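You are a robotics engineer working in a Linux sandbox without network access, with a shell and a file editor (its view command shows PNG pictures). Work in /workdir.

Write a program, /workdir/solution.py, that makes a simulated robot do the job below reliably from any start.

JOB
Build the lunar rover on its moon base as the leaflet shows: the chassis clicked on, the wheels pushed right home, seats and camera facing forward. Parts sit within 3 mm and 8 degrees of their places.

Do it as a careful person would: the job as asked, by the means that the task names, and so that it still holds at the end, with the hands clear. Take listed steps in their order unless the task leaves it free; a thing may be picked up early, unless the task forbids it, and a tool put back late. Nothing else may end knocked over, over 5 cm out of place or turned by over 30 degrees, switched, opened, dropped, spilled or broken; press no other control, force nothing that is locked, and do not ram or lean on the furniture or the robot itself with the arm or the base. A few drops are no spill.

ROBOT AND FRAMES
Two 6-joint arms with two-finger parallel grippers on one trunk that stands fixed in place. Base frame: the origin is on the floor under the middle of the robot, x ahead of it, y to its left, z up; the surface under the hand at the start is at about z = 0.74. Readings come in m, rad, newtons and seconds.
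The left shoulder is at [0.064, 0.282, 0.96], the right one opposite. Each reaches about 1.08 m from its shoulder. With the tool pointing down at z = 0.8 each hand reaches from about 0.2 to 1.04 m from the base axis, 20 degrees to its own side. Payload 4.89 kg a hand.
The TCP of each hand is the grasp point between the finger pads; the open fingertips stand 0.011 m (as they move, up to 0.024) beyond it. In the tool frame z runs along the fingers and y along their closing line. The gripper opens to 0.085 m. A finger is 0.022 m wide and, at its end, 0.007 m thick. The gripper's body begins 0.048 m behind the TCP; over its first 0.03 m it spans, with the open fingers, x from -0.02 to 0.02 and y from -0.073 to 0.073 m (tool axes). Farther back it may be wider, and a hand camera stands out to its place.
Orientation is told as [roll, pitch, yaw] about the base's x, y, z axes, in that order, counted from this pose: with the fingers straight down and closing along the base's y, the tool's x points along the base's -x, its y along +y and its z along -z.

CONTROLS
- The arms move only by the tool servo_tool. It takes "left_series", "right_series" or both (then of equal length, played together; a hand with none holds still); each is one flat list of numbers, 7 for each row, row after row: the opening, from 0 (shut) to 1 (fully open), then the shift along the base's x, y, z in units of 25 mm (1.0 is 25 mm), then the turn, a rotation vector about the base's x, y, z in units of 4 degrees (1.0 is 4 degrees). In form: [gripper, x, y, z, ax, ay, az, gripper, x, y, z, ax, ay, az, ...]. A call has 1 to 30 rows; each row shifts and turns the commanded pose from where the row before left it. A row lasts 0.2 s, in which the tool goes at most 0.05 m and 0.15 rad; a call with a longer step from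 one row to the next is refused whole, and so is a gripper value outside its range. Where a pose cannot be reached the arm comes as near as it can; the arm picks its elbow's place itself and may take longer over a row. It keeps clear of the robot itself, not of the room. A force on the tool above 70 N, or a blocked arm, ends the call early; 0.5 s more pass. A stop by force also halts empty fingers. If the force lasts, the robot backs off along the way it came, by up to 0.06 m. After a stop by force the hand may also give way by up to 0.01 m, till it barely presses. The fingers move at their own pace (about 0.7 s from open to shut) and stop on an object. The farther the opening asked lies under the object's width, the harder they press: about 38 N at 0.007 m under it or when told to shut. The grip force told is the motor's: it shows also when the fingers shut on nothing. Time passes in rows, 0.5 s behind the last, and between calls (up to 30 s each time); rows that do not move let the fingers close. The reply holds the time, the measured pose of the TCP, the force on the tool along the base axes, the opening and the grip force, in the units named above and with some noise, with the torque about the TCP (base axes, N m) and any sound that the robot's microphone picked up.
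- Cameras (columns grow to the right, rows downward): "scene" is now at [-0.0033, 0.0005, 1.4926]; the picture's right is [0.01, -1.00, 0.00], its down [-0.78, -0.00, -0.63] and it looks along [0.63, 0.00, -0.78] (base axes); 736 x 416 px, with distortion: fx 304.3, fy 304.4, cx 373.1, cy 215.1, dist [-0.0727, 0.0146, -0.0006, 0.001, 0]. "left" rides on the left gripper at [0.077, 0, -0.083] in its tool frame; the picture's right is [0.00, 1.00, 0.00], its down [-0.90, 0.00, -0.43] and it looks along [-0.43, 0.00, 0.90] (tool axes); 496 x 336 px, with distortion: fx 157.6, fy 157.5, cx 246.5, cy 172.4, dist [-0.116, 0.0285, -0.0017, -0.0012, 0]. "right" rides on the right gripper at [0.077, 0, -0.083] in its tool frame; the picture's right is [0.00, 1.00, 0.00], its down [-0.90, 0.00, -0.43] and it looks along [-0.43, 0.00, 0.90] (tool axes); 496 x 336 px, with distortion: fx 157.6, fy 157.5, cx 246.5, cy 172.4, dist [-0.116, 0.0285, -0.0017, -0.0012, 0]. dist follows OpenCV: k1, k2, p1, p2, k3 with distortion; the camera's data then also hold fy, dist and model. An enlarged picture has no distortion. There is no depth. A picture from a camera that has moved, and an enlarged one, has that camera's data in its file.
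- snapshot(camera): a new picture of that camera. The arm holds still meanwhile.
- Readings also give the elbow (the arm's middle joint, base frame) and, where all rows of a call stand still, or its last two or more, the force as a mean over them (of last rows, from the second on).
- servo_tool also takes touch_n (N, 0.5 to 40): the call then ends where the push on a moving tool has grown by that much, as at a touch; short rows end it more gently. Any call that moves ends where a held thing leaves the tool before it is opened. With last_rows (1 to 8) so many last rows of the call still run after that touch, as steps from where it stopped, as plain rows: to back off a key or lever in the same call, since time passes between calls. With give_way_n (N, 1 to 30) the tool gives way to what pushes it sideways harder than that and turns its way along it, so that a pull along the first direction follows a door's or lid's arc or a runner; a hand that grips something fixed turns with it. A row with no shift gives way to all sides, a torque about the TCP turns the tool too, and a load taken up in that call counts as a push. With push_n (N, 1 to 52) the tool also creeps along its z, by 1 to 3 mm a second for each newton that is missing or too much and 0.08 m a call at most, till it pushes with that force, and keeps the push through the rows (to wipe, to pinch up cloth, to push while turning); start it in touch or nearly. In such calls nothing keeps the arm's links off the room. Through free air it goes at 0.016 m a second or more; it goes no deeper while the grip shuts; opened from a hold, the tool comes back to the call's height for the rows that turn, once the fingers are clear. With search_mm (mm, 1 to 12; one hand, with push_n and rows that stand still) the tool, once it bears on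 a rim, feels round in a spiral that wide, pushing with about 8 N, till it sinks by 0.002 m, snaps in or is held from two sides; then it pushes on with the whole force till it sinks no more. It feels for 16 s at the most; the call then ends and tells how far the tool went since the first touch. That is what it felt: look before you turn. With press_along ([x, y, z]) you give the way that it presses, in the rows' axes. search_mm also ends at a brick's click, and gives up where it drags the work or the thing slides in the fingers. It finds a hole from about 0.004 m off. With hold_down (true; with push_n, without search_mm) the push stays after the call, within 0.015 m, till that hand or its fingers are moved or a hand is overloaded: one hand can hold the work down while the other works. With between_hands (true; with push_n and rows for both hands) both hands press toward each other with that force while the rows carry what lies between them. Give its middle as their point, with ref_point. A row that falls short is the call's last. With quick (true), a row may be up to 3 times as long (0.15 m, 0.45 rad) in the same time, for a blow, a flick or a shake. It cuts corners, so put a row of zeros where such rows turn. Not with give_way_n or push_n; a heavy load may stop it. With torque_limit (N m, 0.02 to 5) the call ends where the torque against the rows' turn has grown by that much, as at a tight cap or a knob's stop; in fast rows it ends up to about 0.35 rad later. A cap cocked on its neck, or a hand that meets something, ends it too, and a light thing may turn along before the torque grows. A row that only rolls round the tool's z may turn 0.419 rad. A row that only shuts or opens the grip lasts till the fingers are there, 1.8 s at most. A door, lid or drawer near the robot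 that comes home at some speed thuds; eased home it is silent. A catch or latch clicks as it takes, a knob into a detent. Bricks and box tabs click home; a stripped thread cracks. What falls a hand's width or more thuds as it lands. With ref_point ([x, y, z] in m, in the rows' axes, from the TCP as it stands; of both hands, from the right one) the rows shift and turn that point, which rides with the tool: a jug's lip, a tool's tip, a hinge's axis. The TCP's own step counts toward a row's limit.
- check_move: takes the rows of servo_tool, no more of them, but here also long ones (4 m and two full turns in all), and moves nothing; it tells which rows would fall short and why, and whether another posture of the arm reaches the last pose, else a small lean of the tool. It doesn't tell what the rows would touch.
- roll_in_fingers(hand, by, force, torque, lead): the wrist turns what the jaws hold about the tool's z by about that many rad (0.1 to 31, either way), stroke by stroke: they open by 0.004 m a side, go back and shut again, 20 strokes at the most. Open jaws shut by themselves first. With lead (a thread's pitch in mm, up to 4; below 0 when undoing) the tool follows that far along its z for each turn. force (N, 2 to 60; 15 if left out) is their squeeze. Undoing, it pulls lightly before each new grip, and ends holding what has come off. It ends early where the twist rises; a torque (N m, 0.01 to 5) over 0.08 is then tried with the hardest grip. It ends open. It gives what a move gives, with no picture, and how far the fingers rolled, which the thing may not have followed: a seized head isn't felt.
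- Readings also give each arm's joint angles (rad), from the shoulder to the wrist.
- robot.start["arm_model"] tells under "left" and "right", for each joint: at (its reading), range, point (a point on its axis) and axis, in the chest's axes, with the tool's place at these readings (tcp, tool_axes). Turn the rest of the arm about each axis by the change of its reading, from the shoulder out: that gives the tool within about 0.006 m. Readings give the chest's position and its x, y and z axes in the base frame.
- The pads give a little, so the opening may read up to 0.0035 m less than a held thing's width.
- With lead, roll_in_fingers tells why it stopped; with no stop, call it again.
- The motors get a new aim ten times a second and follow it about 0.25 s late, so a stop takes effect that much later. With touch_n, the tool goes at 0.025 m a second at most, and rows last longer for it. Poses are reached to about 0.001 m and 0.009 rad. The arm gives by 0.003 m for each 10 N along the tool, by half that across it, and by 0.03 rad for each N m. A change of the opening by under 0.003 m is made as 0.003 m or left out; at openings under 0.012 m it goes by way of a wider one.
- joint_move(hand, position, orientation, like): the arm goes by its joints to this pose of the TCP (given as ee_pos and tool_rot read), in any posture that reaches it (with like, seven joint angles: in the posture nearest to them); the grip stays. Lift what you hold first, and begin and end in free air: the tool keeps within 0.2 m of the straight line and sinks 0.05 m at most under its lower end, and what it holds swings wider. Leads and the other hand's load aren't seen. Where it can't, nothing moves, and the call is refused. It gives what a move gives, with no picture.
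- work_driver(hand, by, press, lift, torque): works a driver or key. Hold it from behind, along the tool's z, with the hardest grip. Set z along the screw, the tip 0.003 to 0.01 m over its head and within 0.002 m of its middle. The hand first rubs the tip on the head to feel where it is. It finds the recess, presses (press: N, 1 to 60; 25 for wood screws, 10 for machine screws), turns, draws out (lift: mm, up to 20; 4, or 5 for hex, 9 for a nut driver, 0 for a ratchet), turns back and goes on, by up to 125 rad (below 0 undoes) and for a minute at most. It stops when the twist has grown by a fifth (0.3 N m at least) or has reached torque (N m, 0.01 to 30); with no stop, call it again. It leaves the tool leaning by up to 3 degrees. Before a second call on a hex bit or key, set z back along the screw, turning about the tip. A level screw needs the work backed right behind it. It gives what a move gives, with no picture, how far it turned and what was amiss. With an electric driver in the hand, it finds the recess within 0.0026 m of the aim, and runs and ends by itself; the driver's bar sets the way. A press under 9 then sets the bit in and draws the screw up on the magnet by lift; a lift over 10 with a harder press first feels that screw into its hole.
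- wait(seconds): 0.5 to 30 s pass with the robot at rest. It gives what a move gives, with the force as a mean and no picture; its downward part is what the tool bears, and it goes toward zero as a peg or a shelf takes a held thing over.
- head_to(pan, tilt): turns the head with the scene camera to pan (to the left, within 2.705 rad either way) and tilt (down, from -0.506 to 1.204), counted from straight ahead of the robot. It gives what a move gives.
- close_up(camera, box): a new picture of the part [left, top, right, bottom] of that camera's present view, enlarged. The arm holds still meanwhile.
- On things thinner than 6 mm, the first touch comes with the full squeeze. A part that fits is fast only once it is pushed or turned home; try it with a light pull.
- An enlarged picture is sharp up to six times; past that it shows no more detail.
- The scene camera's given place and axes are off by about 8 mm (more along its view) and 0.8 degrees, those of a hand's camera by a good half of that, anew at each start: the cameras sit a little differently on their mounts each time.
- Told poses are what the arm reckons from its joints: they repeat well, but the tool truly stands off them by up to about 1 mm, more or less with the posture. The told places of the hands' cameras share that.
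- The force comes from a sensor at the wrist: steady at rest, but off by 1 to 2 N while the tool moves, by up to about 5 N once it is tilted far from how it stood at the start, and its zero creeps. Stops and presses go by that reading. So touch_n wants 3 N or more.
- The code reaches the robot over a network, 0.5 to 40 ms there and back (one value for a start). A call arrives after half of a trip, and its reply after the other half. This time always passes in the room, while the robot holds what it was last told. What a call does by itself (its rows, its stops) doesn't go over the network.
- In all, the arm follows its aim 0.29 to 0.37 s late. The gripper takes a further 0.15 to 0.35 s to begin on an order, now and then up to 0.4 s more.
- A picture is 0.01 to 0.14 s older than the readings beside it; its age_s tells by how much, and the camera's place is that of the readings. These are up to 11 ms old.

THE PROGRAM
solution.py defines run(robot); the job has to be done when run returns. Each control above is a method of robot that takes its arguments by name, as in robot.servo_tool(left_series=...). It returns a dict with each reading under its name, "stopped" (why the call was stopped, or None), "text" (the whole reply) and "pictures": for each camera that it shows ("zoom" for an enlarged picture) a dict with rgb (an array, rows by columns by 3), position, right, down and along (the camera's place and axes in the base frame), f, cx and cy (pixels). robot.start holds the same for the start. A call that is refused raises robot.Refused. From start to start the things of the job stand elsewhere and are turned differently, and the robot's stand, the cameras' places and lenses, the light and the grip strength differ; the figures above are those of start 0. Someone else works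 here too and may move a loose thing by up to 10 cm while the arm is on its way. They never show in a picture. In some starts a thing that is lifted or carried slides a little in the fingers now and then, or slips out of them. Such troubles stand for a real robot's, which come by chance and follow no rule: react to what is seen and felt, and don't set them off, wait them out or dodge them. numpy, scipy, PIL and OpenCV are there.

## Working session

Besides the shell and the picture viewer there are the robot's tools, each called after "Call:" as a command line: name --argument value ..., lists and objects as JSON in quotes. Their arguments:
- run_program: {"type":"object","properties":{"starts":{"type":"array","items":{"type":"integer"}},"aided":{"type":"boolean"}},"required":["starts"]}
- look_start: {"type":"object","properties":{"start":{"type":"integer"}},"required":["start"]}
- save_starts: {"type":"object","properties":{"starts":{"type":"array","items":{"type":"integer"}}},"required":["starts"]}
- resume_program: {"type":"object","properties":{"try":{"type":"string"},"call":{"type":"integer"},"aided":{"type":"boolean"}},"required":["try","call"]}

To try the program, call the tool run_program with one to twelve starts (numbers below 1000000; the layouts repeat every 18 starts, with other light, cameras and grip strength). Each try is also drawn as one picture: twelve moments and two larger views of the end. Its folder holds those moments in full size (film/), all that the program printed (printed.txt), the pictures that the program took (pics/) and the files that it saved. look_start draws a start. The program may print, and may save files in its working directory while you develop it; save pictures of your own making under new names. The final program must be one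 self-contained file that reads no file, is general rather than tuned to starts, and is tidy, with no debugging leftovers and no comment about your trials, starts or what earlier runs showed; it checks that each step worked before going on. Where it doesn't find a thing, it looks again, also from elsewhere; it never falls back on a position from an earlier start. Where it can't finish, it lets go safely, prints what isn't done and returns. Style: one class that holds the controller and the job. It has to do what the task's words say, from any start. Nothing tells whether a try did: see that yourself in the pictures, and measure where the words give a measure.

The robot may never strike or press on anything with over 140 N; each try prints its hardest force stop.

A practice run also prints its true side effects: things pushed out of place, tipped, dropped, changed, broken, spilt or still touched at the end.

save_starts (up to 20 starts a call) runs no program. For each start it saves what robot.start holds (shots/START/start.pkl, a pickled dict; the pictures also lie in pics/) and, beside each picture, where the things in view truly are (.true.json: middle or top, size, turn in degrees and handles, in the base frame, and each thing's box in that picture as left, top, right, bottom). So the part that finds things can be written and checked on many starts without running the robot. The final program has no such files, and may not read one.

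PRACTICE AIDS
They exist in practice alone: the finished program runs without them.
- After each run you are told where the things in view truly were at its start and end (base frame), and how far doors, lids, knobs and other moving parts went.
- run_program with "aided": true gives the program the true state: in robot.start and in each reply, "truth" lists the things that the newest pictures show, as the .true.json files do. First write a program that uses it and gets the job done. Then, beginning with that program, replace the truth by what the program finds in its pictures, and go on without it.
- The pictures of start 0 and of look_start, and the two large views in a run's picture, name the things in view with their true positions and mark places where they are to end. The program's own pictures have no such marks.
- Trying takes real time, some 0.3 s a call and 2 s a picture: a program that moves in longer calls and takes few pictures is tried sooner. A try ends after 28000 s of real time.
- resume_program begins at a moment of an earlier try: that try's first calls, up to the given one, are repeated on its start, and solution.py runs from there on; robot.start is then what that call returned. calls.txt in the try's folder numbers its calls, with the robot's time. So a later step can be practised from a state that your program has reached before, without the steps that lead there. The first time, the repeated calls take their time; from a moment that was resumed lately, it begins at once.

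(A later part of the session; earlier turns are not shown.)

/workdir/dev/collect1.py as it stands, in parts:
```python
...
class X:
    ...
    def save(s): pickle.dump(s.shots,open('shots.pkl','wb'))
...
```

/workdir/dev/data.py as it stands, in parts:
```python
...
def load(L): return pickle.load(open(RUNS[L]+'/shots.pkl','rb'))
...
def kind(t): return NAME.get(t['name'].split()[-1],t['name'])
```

```bash
cd /workdir && cat dev/find.py dev/models.py
```

```text
from core import *
from scipy import sparse

# For each paint: stretches of tint (log red/green, log blue/green), each with its range of brightness.
PAINTS = dict(
    mat=[((-0.17, 0.15), (-0.28, 0.23), (50, 200)), ((-0.22, 0.18), (-0.5, 0.4), (1, 60))],
    wood=[((0.08, -0.27), (0.29, -0.47), (20, 260))],
    navy=[((-0.3, 0.4), (-0.65, 0.6), (10, 170)), ((-0.06, 0.26), (-0.3, 0.7), (25, 200))],
    black=[((-0.1, 0.08), (0.1, -0.12), (1, 85))],
    grey=[((-0.07, 0.05), (0.07, -0.11), (35, 240))],
    white=[((-0.05, 0.03), (0.07, -0.11), (65, 260))],
    gold=[((0.05, -0.6), (0.45, -1.8), (15, 260))],
    orange=[((0.45, -0.25), (0.9, -0.6), (20, 260)), ((0.7, -0.2), (0.95, -1.1), (20, 150))],
    red=[((0.5, -0.05), (1.2, -0.25), (20, 260))],
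)


def paint_maps(image):
    """For each paint, how well (0 to 1) each pixel speaks for a thing of that paint; under "", for any thing."""
    image = cv2.GaussianBlur(image, (0, 0), 0.7)
    light, logs = image.mean(2) + 1, np.log(image + 3)
    u, v, spread = logs[..., 0] - logs[..., 1], logs[..., 2] - logs[..., 1], 0.055 + 1.5 / light
    lit_mat = (np.hypot(u + 0.23, v - 0.19) < 0.14) & (light > 70)
    if lit_mat.mean() > 0.04:
        u, v = u - np.median(u[lit_mat]) - 0.23, v - np.median(v[lit_mat]) + 0.19
    like = {}
    for paint, stretches in PAINTS.items():
        for (u0, v0), (u1, v1), (dim, bright) in stretches:
            du, dv = u1 - u0, v1 - v0
            t = np.clip(((u - u0) * du + (v - v0) * dv) / (du * du + dv * dv), 0, 1)
            off = ((u - u0 - t * du) ** 2 + (v - v0 - t * dv) ** 2) / spread ** 2
            off += (np.log(np.clip(light, dim, bright) / light) / 0.2) ** 2
            like[paint] = np.maximum(like.get(paint, 0), np.exp(-off / 2))
    ground = np.maximum(like["mat"], like["wood"])
    thing = np.max([like[p] for p in like if p not in ("mat", "wood")], 0) + 0.03
    maps = {p: (0.7 * like[p] + 0.3 * thing) / (ground + thing) for p in like}
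    return maps | {"": thing / (ground + thing), "mat": like["mat"] / (ground + thing)}


def cues(seen):
    """A level's maps, stacked: edges in eight directions, then the paints."""
    if not seen.stack:
        directions = np.arange(8) * np.pi / 8
        edges = [edge_strength(seen.tensor, np.array([np.cos(t), np.sin(t)], np.float32))[1] for t in directions]
        paints = paint_maps(seen.image)
        seen.stack.append(np.array([cv2.GaussianBlur(e, (0, 0), 0.9) for e in edges] + [paints[p] for p in CHANNELS]))
    return seen.stack[0]


CHANNELS = ["", *PAINTS]


def hit_plane(view, uv, height):
    """Where the rays through these pixels meet the level plane(s)."""
    ray = np.concatenate([(uv - view.centre) / view.f, np.ones_like(uv[..., :1])], -1) @ view.camera[:3, :3].T
    eye = view.camera[:3, 3]
    return eye + ray * ((height - eye[2]) / np.minimum(ray[..., 2], -1e-3))[..., None]


def skin_samples(model, poses, view):
    """The surface samples' pixels, the channels of their paints, and their weights (0: unseen)."""
    eye = carry(inv(poses), view.camera[None, :3, 3])
    facing = np.sum(unit(eye - model.skin) * model.skin_normal, -1)
    weight = np.where(facing > 0.2, facing, 0) * ~shaded(model.hulls, model.skin + model.skin_normal * 0.3 * MM, eye, 0)
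    channel = 8 + np.array([CHANNELS.index(p) for p in model.skin_paint])
    points = carry(poses, model.skin)
    return points, np.broadcast_to(channel, weight.shape), weight * (model.skin_paint != "")


def search(model, turns, view, point, radius, floor, keep):
    """The poses that suit the view best, among those of these turns that rest on the floor near the point."""
    seen = level(view, point, model.grain)
    rough = model.rough
    height = floor - ((rough.points - model.middle) @ turns[:, 2].T).min(0)
    centre = project(seen, point)[0]

    def resting(uv):
        return pose(turns, hit_plane(seen, uv, height) - turns @ model.middle)

    poses = resting(centre)
    points, weight = outline(rough, carry(inv(poses), seen.camera[None, :3, 3])[:, 0])
    uv, _, normal = edge_pixels(rough, poses, carry(poses, points), seen)
    channel = np.round(np.arctan2(normal[..., 1], normal[..., 0]) * 8 / np.pi).astype(int) % 8
    skin, skin_channel, skin_weight = skin_samples(rough, poses, seen)
    uv = np.round(np.concatenate([uv, project(seen, skin)[0]], 1)).astype(int)
    channel = np.c_[channel, skin_channel]
    weight = np.concatenate([share * w / (w.sum(1, keepdims=True) + 1)
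                             for share, w in ((0.65, weight), (0.35, skin_weight))], 1)
    reach = int(radius * seen.f / project(seen, point)[1][2]) + 1
    stack = cues(seen)
    rows = np.nonzero(weight)[0]
    uv, channel, weight = uv[weight > 0], channel[weight > 0], weight[weight > 0]
    low, high = uv.min(0) - reach, uv.max(0) + reach + 1
    xs, ys = (np.clip(np.arange(low[k], high[k]), 0, stack.shape[2 - k] - 1) for k in (0, 1))
    patches = np.lib.stride_tricks.sliding_window_view(stack[:, ys[:, None], xs], (2 * reach + 1,) * 2, (1, 2))
    cells, columns = np.unique(np.ravel_multi_index((channel, *(uv - low - reach).T[::-1]), patches.shape[:3]),
                               return_inverse=True)
    table = sparse.csr_matrix((weight.astype(np.float32), (rows, columns)), (len(turns), len(cells)))
    scores = table @ patches[np.unravel_index(cells, patches.shape[:3])].reshape(len(cells), -1)
    offsets = np.stack(np.unravel_index(scores.argmax(1), patches.shape[3:])[::-1], -1) - reach
    best = np.argsort(-scores.max(1))[:keep]
    return resting(centre + offsets)[best]


def merit(model, poses, views, grain):
    """How well (0 to 1) each pose suits the views, by the edges and by the paints."""
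    poses = np.reshape(poses, (-1, 4, 4))
    hits = total = 0
    for view in views:
        seen = level(view, carry(poses, model.middle[None]).mean((0, 1)), model.grain)
        points, channel, weight = skin_samples(model.rough, poses, seen)
        uv = project(seen, points)[0]
        weight = weight * in_picture(seen, uv) * unscreened(seen, points)
        x, y = np.moveaxis(np.round(uv).astype(int) * (weight > 0)[..., None], -1, 0)
        hits, total = hits + np.sum(weight * cues(seen)[channel, y, x], 1), total + weight.sum(1)
    return 0.7 * support(model, poses, views, grain) + 0.3 * hits / (total + 1)


def spots(model, view, floor, count, allowed):
    """Points at which the view shows a patch of about the model's size and paint, clear of known things."""
    middle = hit_plane(view, np.array(view.rgb.shape[1::-1]) / 2, floor)
    seen = level(view, middle, 2 * model.grain)
    things, own = cues(seen)[[8, 8 + CHANNELS.index(model.solids[0].paint)]]
    size = model.size * seen.f / project(seen, middle)[1][2]

    def disc(radius):
        return cv2.getStructuringElement(cv2.MORPH_ELLIPSE, (2 * int(radius) + 1,) * 2)

    taken = cv2.morphologyEx(np.uint8(cv2.GaussianBlur(things, (0, 0), 2) > 0.4), cv2.MORPH_OPEN, disc(2 * size))
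    for other, at in view.screens:
        for solid in other.solids:
            cv2.fillConvexPoly(taken, cv2.convexHull(project(seen, carry(at, corners(solid)))[0].astype(np.int32)), 1)
    free = cv2.dilate(taken, disc(2)) == 0
    response = cv2.GaussianBlur(own * free, (0, 0), 0.5 * size) - 0.6 * cv2.GaussianBlur(things, (0, 0), 1.5 * size) * 0.5
    peaks = np.argwhere((response == cv2.dilate(response, disc(0.7 * size))) & (response > 0.03))
    peaks = peaks[np.argsort(-response[tuple(peaks.T)])]
    points = hit_plane(seen, peaks[:, ::-1], floor + model.middle[2])
    return points[allowed(points)][:count]


def postures(ups, yaw_step, yaw_range=360):
    """The turns that point each of these directions of a model upward, at every yaw."""
    ups = unit(np.array(ups, float) + [0, 1e-6, 0])
    tips = turn(unit(np.cross(ups, EZ)) * np.radians(angle(ups, EZ))[:, None])
    yaws = turn(np.outer(np.radians(np.arange(0, yaw_range, yaw_step)), EZ))
    return (yaws @ tips[:, None]).reshape(-1, 3, 3)
from find import *

SIDES = (-1, 1)
SOCKET = frame(3.3, 6.3, 0, -EZ)
PEGS = [(-86, 0), (-55, 0), (-26, 0), (9, -14.5), (9, 14.5), (52, 0)]
AXLES = (-60.7, 64.8)

MODELS = dict(
    mat=thing([box(400, 160, (-8, 0), "mat")], gap=12),
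    leaflet=thing([box(210, (0, 282), (-1, 0), "white")], gap=10),
    base=thing(
        [box(125, 85, (19.5, 20), "grey"), box(125, 85, (0, 19.5), sharp=False)]
        + [solid for x, r in ((-30, 4.2), (30, 6.2)) for solid in (
            drum(2, (x, 0), (20, 40), 9, "black"), drum(2, (x, 0), (40, 47), r, "grey"),
            drum(2, (x, 0), (47, 48), (r, r - 1), "grey"))], gap=4),
    chassis=thing(
        [box(100, 28, (0, 12), "grey", 0.3), drum(2, (88, 0), (12, 23.5), 3.8, "black")]
        + [box((x - 3, x + 3), (y - 6, y + 6), (12, 19.5), "black") for x, y in PEGS]
        + [drum(1, (x, 6), (-y, y), r, sharp=False) for x in AXLES for y, r in ((34, 5.5), (52.5, 3))], gap=3),
    wheel=thing(
        [drum(2, (0, 0), (-7, 7), 24, "black"), drum(2, (0, 0), (-8.9, -7), (22, 24), "black"),
         drum(2, (0, 0), (7, 8.9), (24, 22), "black"), drum(2, (0, 0), (-8.95, 8.95), 17.5, sharp=False),
         drum(2, (0, 0), (-9, 9), 7.9, "red", sharp=False)],
        [line for side in SIDES for r in (17.5, 7.9) for line in circle(9 * side, r)], gap=2.5),
    seat=thing(
        [box(12, 12.5, (0, 12), "navy", 0.3), box((7, 12), 12.5, (12, 39), "navy", 1)],
        SOCKET + [((7, -10, z + e), (7, 10, z + e), -EX) for z in (19, 26, 33) for e in (-1.4, 1.4)]),
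    console=thing([box(7, 15, (0, 30), "black", 0.3), box((7, 14.7), 10, (25.3, 29.3), "red", 1)], SOCKET),
    chest=thing(
        [box(13, 18, (0, 20), "orange", 0.3)],
        SOCKET + [line for y in (-13.5, -10.5, 10.5, 13.5) for line in (
            ((-13, y, 20), (13, y, 20), EZ), ((13, y, 0), (13, y, 20), EX), ((-13, y, 0), (-13, y, 20), -EX))]),
    camera=thing(
        [box(7, 10, (0, 22.5), "white", 0.3), box((-14, 10), 10.2, (22.5, 38), "white", 1.5),
         drum(0, (0, 30.3), (-23, -14), 6, "black")], SOCKET),
    battery=thing([box(16, 19, (0, 22), "gold", 0.3), box(3, 6, (22, 29.5), "black")], SOCKET),
    roof=thing(
        [box(13, 23, (0, 11), "navy"), box(20, 28, (11, 13.7), "navy", sharp=False), box(20, 28, (13.7, 14.2), "navy")],
        SOCKET + frame(18.4, 26.4, 14.2, EZ)),
    mast=thing(
        [drum(2, (0, 0), (0, 14), 10, "grey"), drum(2, (0, 0), (14, 18), (10, 6), "grey"),
         drum(2, (0, 0), (18, 62), 6, "grey"), drum(2, (0, 0), (62, 71.5), 3.5, "grey")], circle(0, 4.3)),
    dish=thing(
        [drum(2, (0, 0), (0, 12), 8, "white"), drum(2, (0, 0), (12, 17.5), (8, 24), "white"),
         drum(2, (0, 0), (17.5, 25.3), 24, "white"), drum(2, (0, 0), (25.3, 30.5), (2.3, 1.9), "red")], circle(0, 4)),
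)

AROUND = np.c_[np.cos(np.arange(8) * np.pi / 4), np.sin(np.arange(8) * np.pi / 4), np.zeros(8)]
FACES = np.r_[np.eye(3), -np.eye(3)]


def leanings(ups):
    """These axis directions, and each of them leant over in eight ways, as on the mat's edge."""
    return [up + 0.38 * np.roll(way, np.abs(up).argmax() + 1) for up in ups for way in [0 * EZ, *AROUND]]


def meridian(last):
    return [(np.sin(t), 0, np.cos(t)) for t in np.radians(np.arange(0, last + 1, 10))]


TURNS = dict(
    chassis=postures(leanings([EZ])[:1], 5), wheel=postures(meridian(90), 10), mast=postures(meridian(130), 12),
    dish=postures(meridian(180), 15), **{k: postures(leanings(FACES), 15) for k in ("seat", "console", "camera")},
    **{k: postures(leanings(FACES[[0, 1, 2, 5]]), 15) for k in ("chest", "battery", "roof")})
```

```bash
cd /workdir && cat dev/t2.py dev/data.py dev/col.py dev/viz.py dev/mont.py dev/collect1.py dev/xlib.py
```

```text
import sys,time
from models import *; from data import *; from col import truepose; import core as C
from viz import draw; from mont import mont
LEVEL=np.array([1,1,0,0,0,1.])
def near(T,d): return lambda g:(np.abs(carry(inv(T),g)[...,:2])<np.array([.4,.16])+d).all(-1)
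def setup(L):
    pic,tr=pickle.load(open(f'/tmp/mosaic{L}.pkl','rb')); v=as_view(pic)
    m=MODELS['mat']; seen=level(v,np.array([.6,0,.75]),m.grain); p=hit_plane(seen,np.median(np.argwhere(cues(seen)[9].T>.6),0),.748)
    P=fit(m.rough,search(m,postures([EZ],3,180),v,p,.2,.748,6),[v],[m.grain]); mat=P[merit(m,P,[v],m.grain/2).argmax()]
    m=MODELS['base']
    P=np.concatenate([search(m,postures([EZ],6,180),v,p,.04,.748,3) for p in spots(m,v,.748,3,near(mat,.02))])
    P=fit(m,P,[v],[m.grain],np.array([1,1,1,.1,.1,1])); base=fit(m,P[merit(m,P,[v],m.grain/2).argmax()],[v],[.001,0])[0]
    T=truepose(tr[0])
    if T[:3,0]@base[:3,0]<0: base=base@pose(turn(np.pi*EZ))
    T=pose(turn([0,0,np.arctan2(T[1,0],T[0,0])]),T[:3,3])
    v.camera=T@inv(base)@v.camera; mat=T@inv(base)@mat
    mount,_=calibrate([v],[(m,T,np.zeros(6))],[1e-3,0],np.array([.005,.005,.012,.01,.01,.01]))
    m=MODELS['mat']; P=fit(m,search(m,postures([EZ],2,180),v,mat[:3,3],.04,.740,3),[v],[m.grain/2,.0015],LEVEL); mat=P[support(m,P,[v],.0015).argmax()]
    v.screens=[(MODELS['base'],T)]
    return v,tr,mat,T

COUNT=dict(chassis=1,wheel=4,dish=1,roof=1,battery=1,chest=1,camera=1,mast=1,console=1,seat=2)
def rough_find(k,v,p,mat):
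    m=MODELS[k]; floor=.748 if near(mat,0)(p[None])[0] else .740
    P=search(m,TURNS[k],v,p,m.size,floor,24); P=fit(m.rough,P,[v],[m.grain],np.array([1,1,.1,.3,.3,1])); s=merit(m,P,[v],m.grain*.6)
    P=fit(m,P[np.argsort(-s)[:4]],[v],[m.grain*.6],np.array([1,1,.1,1,1,1])); s=merit(m,P,[v],m.grain*.6)+.04*(P[:,2,2]>.9)*(k!='wheel')
    return s.max(),k,P[s.argmax()]
if __name__=='__main__':
 for L in map(int,sys.argv[1:]) if sys.argv[1:] else range(18):
    t0=time.time(); v,tr,mat,T=setup(L); line=f'{L} '; left=dict(COUNT); got=[]; rest=[]
    for group in (['chassis'],['wheel','dish'],list(COUNT)[3:]):
        res=sorted([rough_find(k,v,p,mat) for k in group for p in spots(MODELS[k],v,.748,COUNT[k]+4,near(mat,.16))],key=lambda a:-a[0])
        for s,k,P in res:
            m=MODELS[k]; c=carry(P,m.middle[None])[0]
            if any(np.linalg.norm((c-g)[:2])<.8*m.size+.008 for g in got): continue
            if left[k]:
                left[k]-=1; got.append(c); t=min([t for t in tr if kind(t)==k],key=lambda t:np.linalg.norm(t['centre']-c)); d=np.linalg.norm(t['centre']-c)*1e3
                tilt=angle(P[:3,2],EZ); v.screens.append((m,P))
                if d>7 or s<.66 or abs(tilt-t['tilt'])>12: line+=f"{k} {s:.2f} {d:.0f}{'!!' if d>12 else ''}{'' if abs(tilt-t['tilt'])<12 else '(T%d/%d)'%(tilt,t['tilt'])} "
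            else: rest.append((round(s,2),k))
    print(line,'false',max(rest)[1],max(rest)[0],{k:n for k,n in left.items() if n},round(time.time()-t0),flush=True)
    pickle.dump((inv(v.told)@v.camera,mat,[(next(k for k in MODELS if MODELS[k] is m),P) for m,P in v.screens]),open(f'/tmp/scene{L}.pkl','wb'))
import pickle,glob,numpy as np
np.set_printoptions(precision=2,suppress=True,linewidth=190)
RUNS=sorted([d for p in('013','014','015') for d in glob.glob(f'/workdir/runs/{p}_start*')],key=lambda d:int(d.split('start')[-1])%18)
def load(L): return pickle.load(open(RUNS[L]+'/shots.pkl','rb'))
NAME={'base':'base','wheel':'wheel','seat':'seat','console':'console','chest':'chest','camera':'camera','block':'battery','roof':'roof','mast':'mast','dish':'dish','chassis':'chassis','leaflet':'leaflet','board':'mat','t-shirt':'shirt'}
def kind(t): return NAME.get(t['name'].split()[-1],t['name'])
from core import *; from data import *; from models import MODELS
M=pickle.load(open('/tmp/mounts.pkl','rb'))
MID=dict(seat=[0,0,19.5],console=[4,0,15],camera=[-6.5,0,19],chest=[0,0,10],battery=[0,0,15],roof=[0,0,7],mast=[0,0,36],dish=[0,0,15.5],wheel=[0,0,0],chassis=[0,0,12],base=[0,0,24])
def truepose(t):
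    k=kind(t); R=turn([0,0,np.radians(t['yaw'])])
    if k=='wheel': R=R@turn([np.pi/2,0,0])
    return pose(R,t['centre']-R@np.array(MID[k])*MM)
if __name__=='__main__':
  rows=[]
  for L in range(18):
    sh=load(L); tr=sh[0]['truth']
    mat=[t for t in tr if kind(t)=='mat']
    for i,t in enumerate(tr):
        k=kind(t)
        if k not in MID or not(k=='wheel' or t['tilt']<1): continue
        S=[s for s in sh if s['tag'].endswith(f':{i}') or (k=='base' and s['tag']=='base')]
        if not S or not any(u['name']==t['name'] and u['centre']==t['centre'] for u in S[-1]['truth']): continue
        V=[as_view(s,M[L,s['cam']]) for s in S]; m=MODELS[k]; T=fit(m,truepose(t),V,(.8e-3,.5e-3),np.array([1,1,0,0,0,1]))[0]
        for v,s in zip(V,S):
            eye=carry(inv(T),v.camera[None,:3,3]); ok=(np.sum(unit(eye-m.skin)*m.skin_normal,1)>.25)&~shaded(m.hulls,m.skin+m.skin_normal*.3e-3,eye,0)
            im=cv2.GaussianBlur(v.rgb.astype(np.float32),(0,0),1.5)
            c=sample(im,project(v,carry(T,m.skin[ok]))[0])
            px=im[::4,::4].reshape(-1,3); lr=np.log((px[:,2]+2)/(px[:,0]+2))
            matpx=px[lr>.35]; tab=px[lr<-.35]
            rows.append(dict(L=L,cam=s['cam'],k=k,c=c,paint=m.skin_paint[ok],up=(m.skin_normal[ok]@T[:3,:3].T)[:,2]>.7,mat=matpx[::max(1,len(matpx)//300)],tab=tab[::max(1,len(tab)//300)]))
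  pickle.dump(rows,open('/tmp/col.pkl','wb'))
import numpy as np,cv2
from mont import mont
def draw(C,view,items,scale=1,crop=None):
    im=cv2.resize(np.ascontiguousarray(view.rgb),None,fx=scale,fy=scale,interpolation=cv2.INTER_CUBIC)
    for model,T in items:
        f=C.match_edges(model,T[None],C.level(view,T[:3,3],0),2.5)
        for uv,w,s,m in zip(f.uv[0],f.weight[0],f.sure[0],f.miss[0]):
            if w>0:
                p=((uv+0.5)*scale-0.5)*16
                cv2.circle(im,(int(p[0]),int(p[1])),14,(0,255,0) if s>0.4 and abs(m)<1.5 else (255,0,255),-1,cv2.LINE_AA,4)
    if crop:
        c=C.project(view,C.carry(T,model.middle[None])[0])[0]*scale
        im=cv2.getRectSubPix(im,(crop,crop),(float(c[0]),float(c[1])))
    return im
import sys,pickle,numpy as np
from PIL import Image
def mont(ims,cols,out,scale=1):
    W=max(i.shape[1] for i in ims);H=max(i.shape[0] for i in ims)
    rows=(len(ims)+cols-1)//cols
    M=Image.new('RGB',(W*cols,H*rows))
    for k,i in enumerate(ims): M.paste(Image.fromarray(i),((k%cols)*W,(k//cols)*H))
    if scale!=1: M=M.resize((int(M.width*scale),int(M.height*scale)),Image.LANCZOS)
    M.save(out)
if __name__=='__main__':
    sh=pickle.load(open(sys.argv[1],'rb'))
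    idx=eval(sys.argv[2]); mont([sh[i]['rgb'] for i in idx],int(sys.argv[3]),sys.argv[4],float(sys.argv[5]) if len(sys.argv)>5 else 1)
import numpy as np, pickle, time, cv2
from scipy.spatial.transform import Rotation as Rot
R0=np.diag([-1.,1.,-1.])
def rz(a): return Rot.from_rotvec([0,0,a]).as_matrix()
def rv(v): return Rot.from_rotvec(v).as_matrix()
def down(yaw_deg,pitch=0,roll=0): return Rot.from_euler('xyz',[roll,pitch,yaw_deg],degrees=True).as_matrix()@R0
class X:
    def __init__(s,robot):
        s.r=robot; s.last=robot.start; s.grip={h:min(1,robot.start[h+'_width']/0.085) for h in('left','right')}; s.shots=[]
        s.truth=robot.start.get('truth')
    def pose(s,h):
        return np.array(s.last[h+'_ee_pos']), Rot.from_euler('xyz',s.last[h+'_tool_rot']).as_matrix()@R0
    def servo(s,h,rows,**kw):
        t0=time.time()
        r=s.r.servo_tool(**{h+'_series':[float(x) for x in np.ravel(rows)]},**kw)
        s.last=r; s.dt=time.time()-t0
        if r.get('truth'): s.truth=r['truth']
        if r['stopped']: print('STOP',r['stopped'][:80])
        return r
    def move(s,h,p=None,R=None,g=None,step=0.04,astep=0.13,d=None,**kw):
        p0,Rc=s.pose(h)
        if g is not None: s.grip[h]=g
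        if d is not None: p=p0+np.array(d)
        dp=np.zeros(3) if p is None else np.array(p)-p0
        w=np.zeros(3) if R is None else Rot.from_matrix(R@Rc.T).as_rotvec()
        n=int(max(1,np.ceil(np.linalg.norm(dp)/step),np.ceil(np.linalg.norm(w)/astep)))
        row=[s.grip[h],*(dp/n/0.025),*(np.degrees(w)/n/4)]
        while n>0:
            r=s.servo(h,[row]*min(n,30),**kw); n-=30
            if r['stopped']: break
        return r
    def show(s,h,tag=''):
        r=s.last
        print(tag,'t',r['t'],'p',r[h+'_ee_pos'],'rot',r[h+'_tool_rot'],'F',r[h+'_ft_force'],'T',r[h+'_ft_torque'],'w',r[h+'_width'],r[h+'_finger_force'], [l for l in r['text'].split('\n') if not l.startswith(('t:','left','right','chest','head'))])
    def campose(s,h):
        p,R=s.pose(h)
        C=np.array([[0,1,0],[-0.903,0,-0.43],[-0.43,0,0.903]]).T
        return p+R@np.array([0.077,0,-0.083]),R@C
    def zoom(s,h,P,k=6,tag=''):
        c,C=s.campose(h); q=C.T@(np.array(P)-c); x,y=q[:2]/q[2]; r2=x*x+y*y; d=1-0.116*r2+0.0285*r2*r2
        u,v=246.5+157.6*x*d,172.4+157.5*y*d
        w,hh=248/k,168/k
        u=np.clip(u,w,496-w); v=np.clip(v,hh,336-hh)
        return s.cu(h,[u-w,v-hh,u+w,v+hh],tag)
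    def cu(s,h,box,tag=''):
        t0=time.time()
        r=s.r.close_up(camera=h,box=[int(round(b)) for b in box]); s.dt=time.time()-t0
        p=r['pictures']['zoom']; s.shots.append(dict(p,cam=h,tag=tag,state={k:v for k,v in s.last.items() if k not in('pictures','text')},truth=r.get('truth')))
        if r.get('truth'): s.truth=r['truth']
        return r
    def snap(s,h,tag=''):
        r=s.r.snapshot(camera=h); p=r['pictures'][h]
        s.shots.append(dict(p,cam=h,tag=tag,state={k:v for k,v in s.last.items() if k not in('pictures','text')},truth=r.get('truth')))
        if r.get('truth'): s.truth=r['truth']
        return r
    def view(s,h,P,az,el,dist,off=12):
        """camera looks at P along azimuth az, el degrees under the horizon"""
        R=down(az,-(90-el-25.5+off))
        dirn=np.array([np.cos(np.radians(az))*np.cos(np.radians(el)),np.sin(np.radians(az))*np.cos(np.radians(el)),-np.sin(np.radians(el))])
        c=np.array(P)-dirn*dist
        return s.move(h,c-R@np.array([0.077,0,-0.083]),R)
    def T(s,name,k=0): return [t for t in s.truth if name in t['name']][k]
    def save(s): pickle.dump(s.shots,open('shots.pkl','wb'))
def ext(w): return 0.011+np.sqrt(0.0567**2-(w/2-0.0055)**2)-0.043
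def fine(x,h,p,R,n=3,verbose=False):
    x.move(h,p,R)
    for i in range(n):
        q,Q=x.pose(h); e=np.array(p)-q; a=Rot.from_matrix(R@Q.T).as_rotvec()
        if verbose: print('  err',np.round(e*1e3,2),np.round(a*1e3,1))
        if np.abs(e).max()<0.00025 and np.abs(a).max()<0.003: break
        x.move(h,p,R)
P0=dict(seat=([.5584,.3847,.748],126.3),seat2=([.497,.35,.748],-95),console=([.5702,.3195,.748],-88),camera=([.5622,.2168,.748],-77.9),chest=([.6356,.4118,.7454],-170.5),battery=([.4883,-.0015,.748],-49),roof=([.7668,-.3066,.748],-27.9),mast=([.4531,-.3136,.748],0),dish=([.5791,-.4178,.74],0),wheel=([.4971,-.1982,.7717],-90),chassis=([.6723,.2706,.748],-86.6),base=([.6511,-.0175,.748],-94.3))
def wrap(a): return (a+90)%180-90
def pick(x,h,p,yaw,w,tip,verbose=False):
    R=down(yaw); q=np.array(p)+[0,0,tip+ext(w)]
    x.move(h,q+[0,0,.09],R,g=min(1,(w+.018)/.085)); fine(x,h,q,R,verbose=verbose)
    x.move(h,g=0); x.show(h,'grip'); return q,R
def grab(x,h,p,yaw,w,tip,under=.003):
    R=down(yaw); q=np.array(p)+[0,0,tip+ext(w)]
    x.move(h,q+[0,0,.09],R,g=min(1,(w+.014)/.085)); x.move(h,q,R)
    x.move(h,g=(w-under)/.085); x.show(h,'grip'); q2,R2=x.pose(h)
    d=np.array(p)-q2; d-=R2[:,1]*(d@R2[:,1])
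    return R2.T@d
def near(x,h,p,R,tol=.0003):
    for i in range(8):
        x.move(h,p,R); e=np.array(p)-x.pose(h)[0]
        if np.abs(e).max()<tol*1.5 and i: break
        if i: x.move(h,d=[0.002,0.002,.004])
    print('near',i,np.round(e*1e3,1))
def probe(x,h,d,n,fmax,goal):
    d=np.array(d); F0=np.array(x.last[h+'_ft_force'])
    for i in range(n):
        r=x.servo(h,[[x.grip[h],*(d*.0011/.025),0,0,0]]); F=np.array(r[h+'_ft_force'])-F0
        print('  ',np.round((x.pose(h)[0]-goal)*1e3,1),np.round(F,1),[l for l in r['text'].split('\n') if 'heard' in l])
        if -F@d>fmax or r['stopped']: break
B=np.array([.6511,-.0175,.748]); BY=-94.3
def onbase(v): return B+rz(np.radians(BY))@np.array(v)*1e-3
def run(robot):
    x=X(robot)
    T0=x.truth
    for h,sg in(('left',1),('right',-1)): x.move(h,[.5,sg*.47,1.13],down(0))
    r=robot.head_to(pan=0,tilt=0.92)
    p=x.snap('scene','full')['pictures']['scene']; T0=x.truth
    k=p['f']/300
    for v in(-62,-2,58):
        for u in(-165,-55,55,165):
            x.cu('scene',[p['cx']+(u-66)*k,p['cy']+(v-37)*k,p['cx']+(u+66)*k,p['cy']+(v+37)*k],'tile')
    def C(n,k=0): return np.array([t for t in T0 if n in t['name']][k]['centre'])
    for h,sg in(('left',1),('right',-1)):
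        for az,el,d in [(-70,80,.3),(0,55,.27),(70,80,.3),(0,88,.22)]:
            x.view(h,C('base'),az,el,d); x.move(h)
            x.zoom(h,C('base'),1.5*d/.25,'base')
        x.zoom(h,C('base'),5,'posts')
        for i,t in enumerate(T0):
            n=t['name'].split()[-1]; c=np.array(t['centre'])
            if n in('base','leaflet','board','t-shirt') or (c[1]>0)!=(h=='left'): continue
            for az,el in[(-45,58),(45,58)]:
                x.view(h,c,az,el,.22); x.move(h); x.zoom(h,c,3.6 if n!='chassis' else 1.8,f'{n}:{i}')
            x.move(h,c+[0,0,.085],down(0)); x.move(h); x.zoom(h,c,3 if n!='chassis' else 1.5,f'{n}:{i}')
            x.move(h,d=[0,0,.06])
        x.move(h,[.5,sg*.47,1.13],down(0))
    x.save()
import numpy as np, pickle, time, cv2
from scipy.spatial.transform import Rotation as Rot
R0=np.diag([-1.,1.,-1.])
def rz(a): return Rot.from_rotvec([0,0,a]).as_matrix()
def rv(v): return Rot.from_rotvec(v).as_matrix()
def down(yaw_deg,pitch=0,roll=0): return Rot.from_euler('xyz',[roll,pitch,yaw_deg],degrees=True).as_matrix()@R0
class X:
    def __init__(s,robot):
        s.r=robot; s.last=robot.start; s.grip={h:min(1,robot.start[h+'_width']/0.085) for h in('left','right')}; s.shots=[]
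        s.truth=robot.start.get('truth')
    def pose(s,h):
        return np.array(s.last[h+'_ee_pos']), Rot.from_euler('xyz',s.last[h+'_tool_rot']).as_matrix()@R0
    def servo(s,h,rows,**kw):
        t0=time.time()
        r=s.r.servo_tool(**{h+'_series':[float(x) for x in np.ravel(rows)]},**kw)
        s.last=r; s.dt=time.time()-t0
        if r.get('truth'): s.truth=r['truth']
        if r['stopped']: print('STOP',r['stopped'])
        return r
    def move(s,h,p=None,R=None,g=None,step=0.04,astep=0.13,d=None,**kw):
        p0,Rc=s.pose(h)
        if g is not None: s.grip[h]=g
        if d is not None: p=p0+np.array(d)
        dp=np.zeros(3) if p is None else np.array(p)-p0
        w=np.zeros(3) if R is None else Rot.from_matrix(R@Rc.T).as_rotvec()
        n=int(max(1,np.ceil(np.linalg.norm(dp)/step),np.ceil(np.linalg.norm(w)/astep)))
        row=[s.grip[h],*(dp/n/0.025),*(np.degrees(w)/n/4)]
        while n>0:
            r=s.servo(h,[row]*min(n,30),**kw); n-=30
            if r['stopped']: break
        return r
    def show(s,h,tag=''):
        r=s.last
        print(tag,'t',r['t'],'p',r[h+'_ee_pos'],'rot',r[h+'_tool_rot'],'F',r[h+'_ft_force'],'T',r[h+'_ft_torque'],'w',r[h+'_width'],r[h+'_finger_force'], [l for l in r['text'].split('\n') if not l.startswith(('t:','left','right','chest','head'))])
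    def campose(s,h):
        p,R=s.pose(h)
        C=np.array([[0,1,0],[-0.903,0,-0.43],[-0.43,0,0.903]]).T
        return p+R@np.array([0.077,0,-0.083]),R@C
    def zoom(s,h,P,k=6,tag=''):
        c,C=s.campose(h); q=C.T@(np.array(P)-c); x,y=q[:2]/q[2]; r2=x*x+y*y; d=1-0.116*r2+0.0285*r2*r2
        u,v=246.5+157.6*x*d,172.4+157.5*y*d
        w,hh=248/k,168/k
        u=np.clip(u,w,496-w); v=np.clip(v,hh,336-hh)
        return s.cu(h,[u-w,v-hh,u+w,v+hh],tag)
    def cu(s,h,box,tag=''):
        t0=time.time()
        r=s.r.close_up(camera=h,box=[int(round(b)) for b in box]); s.dt=time.time()-t0
        p=r['pictures']['zoom']; s.shots.append(dict(p,cam=h,tag=tag,state={k:v for k,v in s.last.items() if k not in('pictures','text')},truth=r.get('truth')))
        if r.get('truth'): s.truth=r['truth']
        return r
    def snap(s,h,tag=''):
        r=s.r.snapshot(camera=h); p=r['pictures'][h]
        s.shots.append(dict(p,cam=h,tag=tag,state={k:v for k,v in s.last.items() if k not in('pictures','text')},truth=r.get('truth')))
        if r.get('truth'): s.truth=r['truth']
        return r
    def view(s,h,P,az,el,dist,off=12):
        """camera looks at P along azimuth az, el degrees under the horizon"""
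        R=down(az,-(90-el-25.5+off))
        dirn=np.array([np.cos(np.radians(az))*np.cos(np.radians(el)),np.sin(np.radians(az))*np.cos(np.radians(el)),-np.sin(np.radians(el))])
        c=np.array(P)-dirn*dist
        return s.move(h,c-R@np.array([0.077,0,-0.083]),R)
    def T(s,name,k=0): return [t for t in s.truth if name in t['name']][k]
    def save(s): pickle.dump(s.shots,open('shots.pkl','wb'))
def ext(w): return 0.011+np.sqrt(0.0567**2-(w/2-0.0055)**2)-0.043
def fine(x,h,p,R,n=3,verbose=False):
    x.move(h,p,R)
    for i in range(n):
        q,Q=x.pose(h); e=np.array(p)-q; a=Rot.from_matrix(R@Q.T).as_rotvec()
        if verbose: print('  err',np.round(e*1e3,2),np.round(a*1e3,1))
        if np.abs(e).max()<0.00025 and np.abs(a).max()<0.003: break
        x.move(h,p,R)
P0=dict(seat=([.5584,.3847,.748],126.3),seat2=([.497,.35,.748],-95),console=([.5702,.3195,.748],-88),camera=([.5622,.2168,.748],-77.9),chest=([.6356,.4118,.7454],-170.5),battery=([.4883,-.0015,.748],-49),roof=([.7668,-.3066,.748],-27.9),mast=([.4531,-.3136,.748],0),dish=([.5791,-.4178,.74],0),wheel=([.4971,-.1982,.7717],-90),chassis=([.6723,.2706,.748],-86.6),base=([.6511,-.0175,.748],-94.3))
def wrap(a): return (a+90)%180-90
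def pick(x,h,p,yaw,w,tip,verbose=False):
    R=down(yaw); q=np.array(p)+[0,0,tip+ext(w)]
    x.move(h,q+[0,0,.09],R,g=min(1,(w+.018)/.085)); fine(x,h,q,R,verbose=verbose)
    x.move(h,g=0); x.show(h,'grip'); return q,R
def grab(x,h,p,yaw,w,tip,under=.003):
    R=down(yaw); q=np.array(p)+[0,0,tip+ext(w)]
    x.move(h,q+[0,0,.09],R,g=min(1,(w+.014)/.085)); x.move(h,q,R)
    x.move(h,g=(w-under)/.085); x.show(h,'grip'); q2,R2=x.pose(h)
    d=np.array(p)-q2; d-=R2[:,1]*(d@R2[:,1])
    return R2.T@d
def near(x,h,p,R,tol=.0003):
    for i in range(8):
        x.move(h,p,R); e=np.array(p)-x.pose(h)[0]
        if np.abs(e).max()<tol*1.5 and i: break
        if i: x.move(h,d=[0.002,0.002,.004])
    print('near',i,np.round(e*1e3,1))
def probe(x,h,d,n,fmax,goal):
    d=np.array(d); F0=np.array(x.last[h+'_ft_force'])
    for i in range(n):
        r=x.servo(h,[[x.grip[h],*(d*.0011/.025),0,0,0]]); F=np.array(r[h+'_ft_force'])-F0
        print('  ',np.round((x.pose(h)[0]-goal)*1e3,1),np.round(F,1),[l for l in r['text'].split('\n') if 'heard' in l])
        if -F@d>fmax or r['stopped']: break
B=np.array([.6511,-.0175,.748]); BY=-94.3
def onbase(v): return B+rz(np.radians(BY))@np.array(v)*1e-3
```

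View /workdir/start0/pics/000_scene.png

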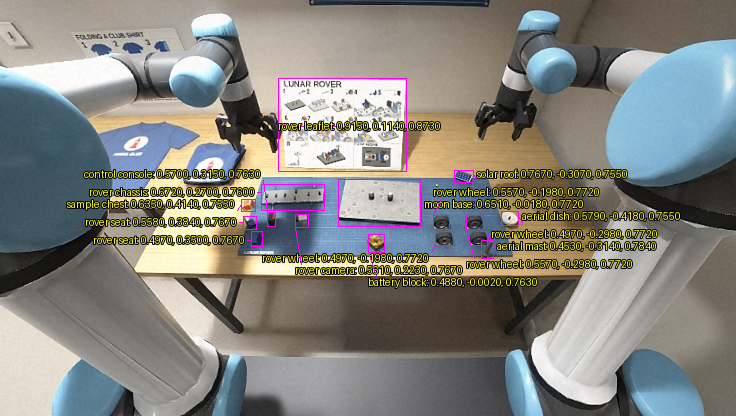

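```bash
cd /workdir && ls runs /tmp/*.pkl && ls runs/012* && cd dev && python -c "
import pickle,cv2
from PIL import Image
pic,tr=pickle.load(open('/tmp/mosaic0.pkl','rb'))
Image.fromarray(pic['rgb']).resize((1800,764)).save('/tmp/a.png')
for t in tr[:4]: print(t)
"
```

```text
/tmp/col.pkl
/tmp/mosaic0.pkl
/tmp/mosaic1.pkl
/tmp/mosaic10.pkl
/tmp/mosaic11.pkl
/tmp/mosaic12.pkl
/tmp/mosaic13.pkl
/tmp/mosaic14.pkl
/tmp/mosaic15.pkl
/tmp/mosaic16.pkl
/tmp/mosaic17.pkl
/tmp/mosaic2.pkl
/tmp/mosaic3.pkl
/tmp/mosaic4.pkl
/tmp/mosaic5.pkl
/tmp/mosaic6.pkl
/tmp/mosaic7.pkl
/tmp/mosaic8.pkl
/tmp/mosaic9.pkl
/tmp/mounts.pkl
/tmp/scal0.pkl
/tmp/scal1.pkl
/tmp/scal10.pkl
/tmp/scal11.pkl
/tmp/scal12.pkl
/tmp/scal13.pkl
/tmp/scal14.pkl
/tmp/scal15.pkl
/tmp/scal16.pkl
/tmp/scal17.pkl
/tmp/scal2.pkl
/tmp/scal3.pkl
/tmp/scal4.pkl
/tmp/scal5.pkl
/tmp/scal6.pkl
/tmp/scal7.pkl
/tmp/scal8.pkl
/tmp/scal9.pkl
/tmp/scene0.pkl
/tmp/scene1.pkl
/tmp/scene10.pkl
/tmp/scene11.pkl
/tmp/scene12.pkl
/tmp/scene13.pkl
/tmp/scene14.pkl
/tmp/scene15.pkl
/tmp/scene16.pkl
/tmp/scene17.pkl
/tmp/scene2.pkl
/tmp/scene3.pkl
/tmp/scene4.pkl
/tmp/scene5.pkl
/tmp/scene6.pkl
/tmp/scene7.pkl
/tmp/scene8.pkl
/tmp/scene9.pkl

runs:
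001_start0
004_start0
005_start0
006_start0
007_start0
008_start0
009_start0
010_start0
011_start0
012_start0
013_start3
013_start7
013_start8
014_start54
014_start55
014_start56
014_start58
014_start59
014_start60
014_start63
014_start64
014_start65
014_start66
014_start67
014_start68
015_start69
015_start70
015_start71
calls.txt
film
film.png
pics
printed.txt
shots.pkl
solution.py
{'name': 'moon base', 'centre': [0.651, -0.018, 0.772], 'size': [0.25, 0.17, 0.048], 'yaw': -95.0, 'tilt': 0, 'foot_top_z': [0.748, 0.796]}
{'name': 'rover wheel', 'centre': [0.497, -0.199, 0.772], 'size': [0.048, 0.048, 0.018], 'yaw': -90.0, 'tilt': 90, 'foot_top_z': [0.747, 0.797]}
{'name': 'rover wheel', 'centre': [0.557, -0.199, 0.772], 'size': [0.048, 0.048, 0.018], 'yaw': -90.0, 'tilt': 90, 'foot_top_z': [0.747, 0.797]}
{'name': 'rover wheel', 'centre': [0.497, -0.299, 0.772], 'size': [0.048, 0.048, 0.018], 'yaw': -90.0, 'tilt': 90, 'foot_top_z': [0.747, 0.797]}
```

View /tmp/a.png

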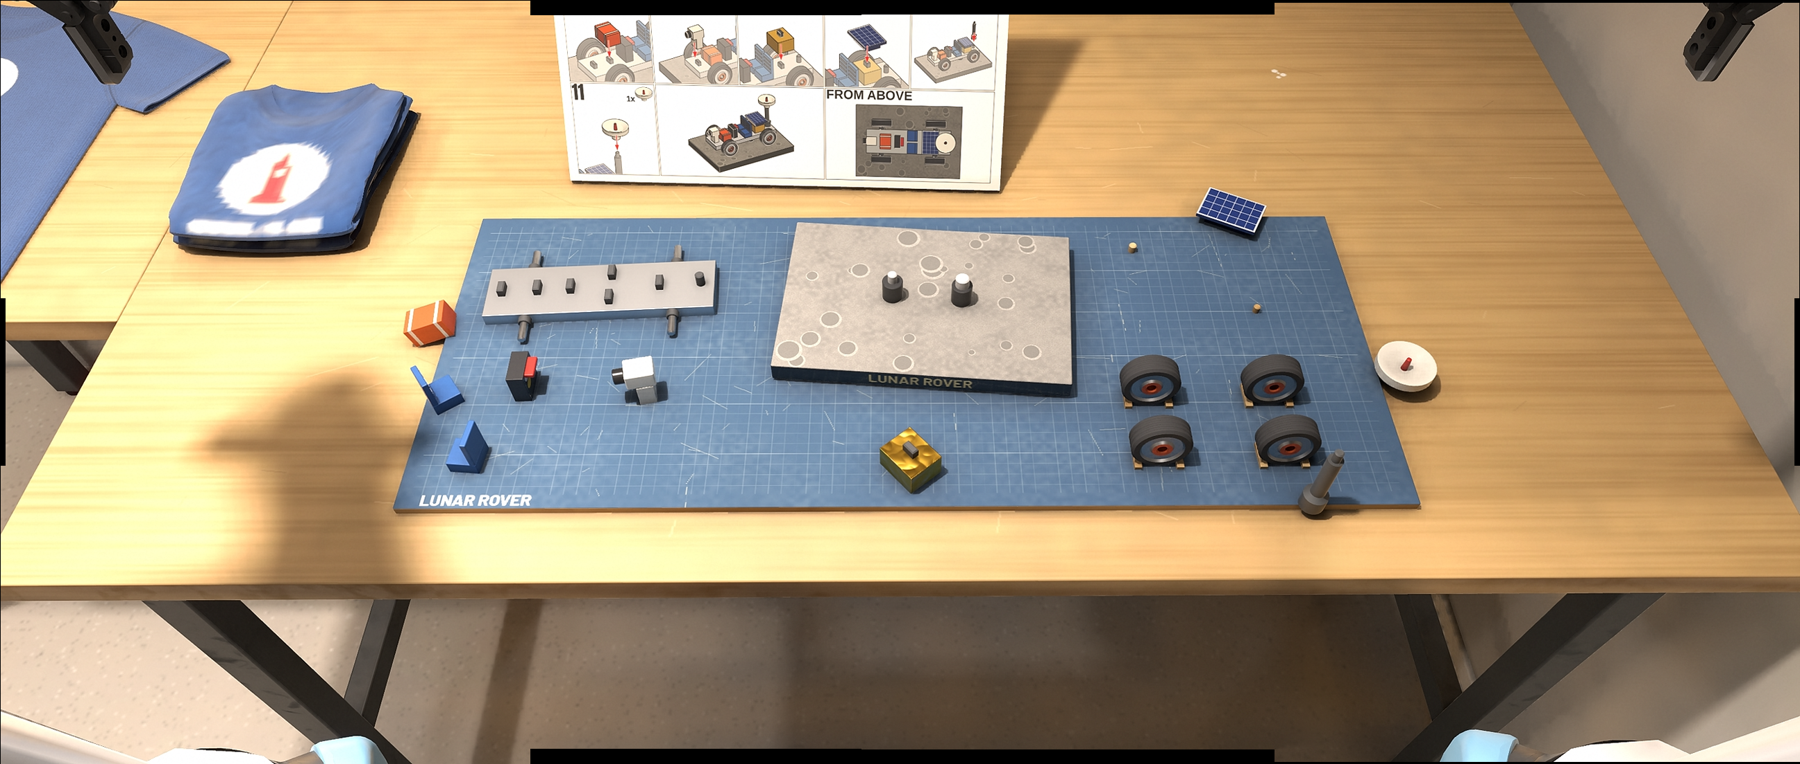

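```bash
cd /workdir && cat runs/012_start0/calls.txt | head -20; cd dev; python -c "
from data import *
for L in range(18):
    tr=load(L)[0]['truth']
    print(L,' '.join(f\"{kind(t)}({t['centre'][0]:.2f},{t['centre'][1]:.2f},{t['yaw']:.0f}{',T%d'%t['tilt'] if t['tilt']>1 and kind(t)!='wheel' else ''})\" for t in tr if kind(t) in ('mat','leaflet','base','chassis','wheel')))
"; cat t3.py calib0.py
```

```text
1 3.1 s servo_tool
2 4.4 s servo_tool
3 6.4 s servo_tool
4 7.5 s servo_tool
5 9.8 s servo_tool
6 10.6 s servo_tool
7 11.7 s servo_tool
8 12.6 s servo_tool
9 13.5 s servo_tool
10 14.4 s servo_tool
11 15.3 s servo_tool
12 16.2 s servo_tool
13 17.1 s servo_tool
14 17.9 s servo_tool
15 18.8 s servo_tool
16 19.7 s servo_tool
17 20.6 s servo_tool
18 21.5 s servo_tool
19 22.4 s servo_tool
20 23.3 s servo_tool
0 base(0.65,-0.02,-95) wheel(0.50,-0.20,-90) wheel(0.56,-0.20,-90) wheel(0.50,-0.30,-90) wheel(0.56,-0.30,-90) chassis(0.67,0.27,-87)
1 base(0.67,-0.07,170) wheel(0.55,-0.31,-90) wheel(0.61,-0.31,-90) wheel(0.55,-0.41,-90) wheel(0.61,-0.41,-90) chassis(0.79,0.20,-10)
2 base(0.64,-0.05,-175) wheel(0.53,-0.21,-91) wheel(0.59,-0.21,-91) wheel(0.53,-0.31,-91) wheel(0.59,-0.31,-91) chassis(0.73,0.27,96)
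3 base(0.67,0.06,-101) wheel(0.49,-0.15,-90) wheel(0.56,-0.15,-90) wheel(0.50,-0.25,-90) wheel(0.56,-0.25,-90) chassis(0.67,0.32,-87)
4 base(0.63,0.10,-90) wheel(0.50,-0.10,-90) wheel(0.56,-0.10,-90) wheel(0.50,-0.20,-90) wheel(0.56,-0.20,-90) chassis(0.75,0.40,-13)
5 base(0.57,0.06,-92) wheel(0.43,-0.13,-92) wheel(0.49,-0.13,-92) wheel(0.42,-0.23,-92) wheel(0.48,-0.23,-92) chassis(0.61,0.33,-89)
6 base(0.65,0.03,-90) wheel(0.52,-0.17,-90) wheel(0.58,-0.17,-90) wheel(0.52,-0.27,-90) wheel(0.58,-0.27,-90) chassis(0.76,0.36,86)
7 base(0.68,0.00,-90) wheel(0.55,-0.20,-90) wheel(0.61,-0.20,-90) wheel(0.55,-0.30,-90) wheel(0.61,-0.30,-90) chassis(0.74,0.27,-87)
8 base(0.58,-0.05,-90) wheel(0.45,-0.25,-90) wheel(0.51,-0.25,-90) wheel(0.45,-0.35,-90) wheel(0.51,-0.35,-90) chassis(0.62,0.22,-87)
9 base(0.69,-0.03,-89) wheel(0.50,-0.30,-90) wheel(0.56,-0.30,-90) wheel(0.50,-0.40,-90) wheel(0.56,-0.40,-90) chassis(0.71,0.19,-179)
10 base(0.67,-0.02,7) wheel(0.54,-0.27,-89) wheel(0.59,-0.27,-89) wheel(0.54,-0.37,-89) wheel(0.60,-0.37,-89) chassis(0.77,0.25,-158)
11 base(0.73,-0.05,-90) wheel(0.60,-0.25,-90) wheel(0.66,-0.25,-90) wheel(0.60,-0.35,-90) wheel(0.66,-0.35,-90) chassis(0.77,0.22,-87)
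12 base(0.73,0.09,170) wheel(0.60,-0.15,-90) wheel(0.66,-0.15,-90) wheel(0.60,-0.25,-90) wheel(0.66,-0.25,-90) chassis(0.78,0.42,-173)
13 base(0.63,0.05,-90) wheel(0.50,-0.15,-90) wheel(0.56,-0.15,-90) wheel(0.50,-0.25,-90) wheel(0.56,-0.25,-90) chassis(0.67,0.32,-87)
14 base(0.58,0.00,-90) wheel(0.45,-0.20,-90) wheel(0.51,-0.20,-90) wheel(0.45,-0.30,-90) wheel(0.51,-0.30,-90) chassis(0.63,0.30,67)
15 base(0.56,-0.03,81) wheel(0.40,-0.25,-90) wheel(0.46,-0.25,-90) wheel(0.40,-0.35,-90) wheel(0.46,-0.35,-90) chassis(0.57,0.22,-87)
16 base(0.63,0.03,-90) wheel(0.50,-0.17,-90) wheel(0.56,-0.17,-90) wheel(0.50,-0.27,-90) wheel(0.56,-0.27,-90) chassis(0.67,0.30,-87)
17 base(0.67,-0.11,-91) wheel(0.53,-0.31,-91) wheel(0.59,-0.31,-91) wheel(0.53,-0.41,-91) wheel(0.59,-0.41,-91) chassis(0.72,0.15,-88)
from t2 import *
ims=[]
for L,k in[(0,'seat'),(3,'mast'),(7,'console'),(11,'console'),(14,'roof'),(10,'chassis')]:
    pic,tr=pickle.load(open(f'/tmp/mosaic{L}.pkl','rb')); mount,mat,found=pickle.load(open(f'/tmp/scene{L}.pkl','rb')); v=as_view(pic,mount)
    v.screens=[(MODELS[n],P) for n,P in found if n in('base','chassis','wheel','dish') and n!=k]
    sp=spots(MODELS[k],v,.748,8,near(mat,.16)); v.screens=[]
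    im=draw(C,v,[(MODELS[n],P) for n,P in found if n==k])
    for i,p in enumerate(sp):
        u=project(v,p)[0].astype(int); cv2.circle(im,tuple(u),25,(255,0,0),2); cv2.putText(im,str(i),tuple(u+20),0,1.2,(255,0,0),2)
    ims.append(im[100:1000,200:2400])
mont(ims,2,'/tmp/m.png',.45)
from core import *; from data import *
import time
base=shape([box((-125,125),(-85,85),(0,20),'g')]+[d for x,r in[(-30,4.2),(30,6.2)] for d in[drum(2,(x,0),(20,40),9,'g'),drum(2,(x,0),(40,47),r,'g'),drum(2,(x,0),(47,48),(r,r-1),'g')]],gap=4,clear_from=19)
out={}
for L in range(18):
    sh=load(L); t=sh[0]['truth'][0]; assert kind(t)=='base'
    T0=pose(turn([0,0,np.radians(t['yaw'])]),np.array(t['centre'])-[0,0,.024])
    for h in('left','right'):
        V=[as_view(s) for s in sh if s['cam']==h and s['tag'] in('base',)]
        t0=time.time()
        m,(T,)=calibrate(V,[(base,T0,np.array([1,1,1,0,0,1]))],[3e-3,1.5e-3,0],np.array([.003,.003,.006,.008,.008,.008]))
        m2,(T2,)=calibrate(V,[(base,pose(T[:3,:3],[*T[:2,3],.748]),np.array([1,1,0,0,0,1]))],[1.5e-3,0],np.array([.003,.003,.006,.008,.008,.008]))
        out[L,h]=m2
        print(L,h[0],round((T[2,3]-T0[2,3])*1e3,1),support(base,T2,V,0),end='; ')
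pickle.dump(out,open('/tmp/mounts.pkl','wb'))
```

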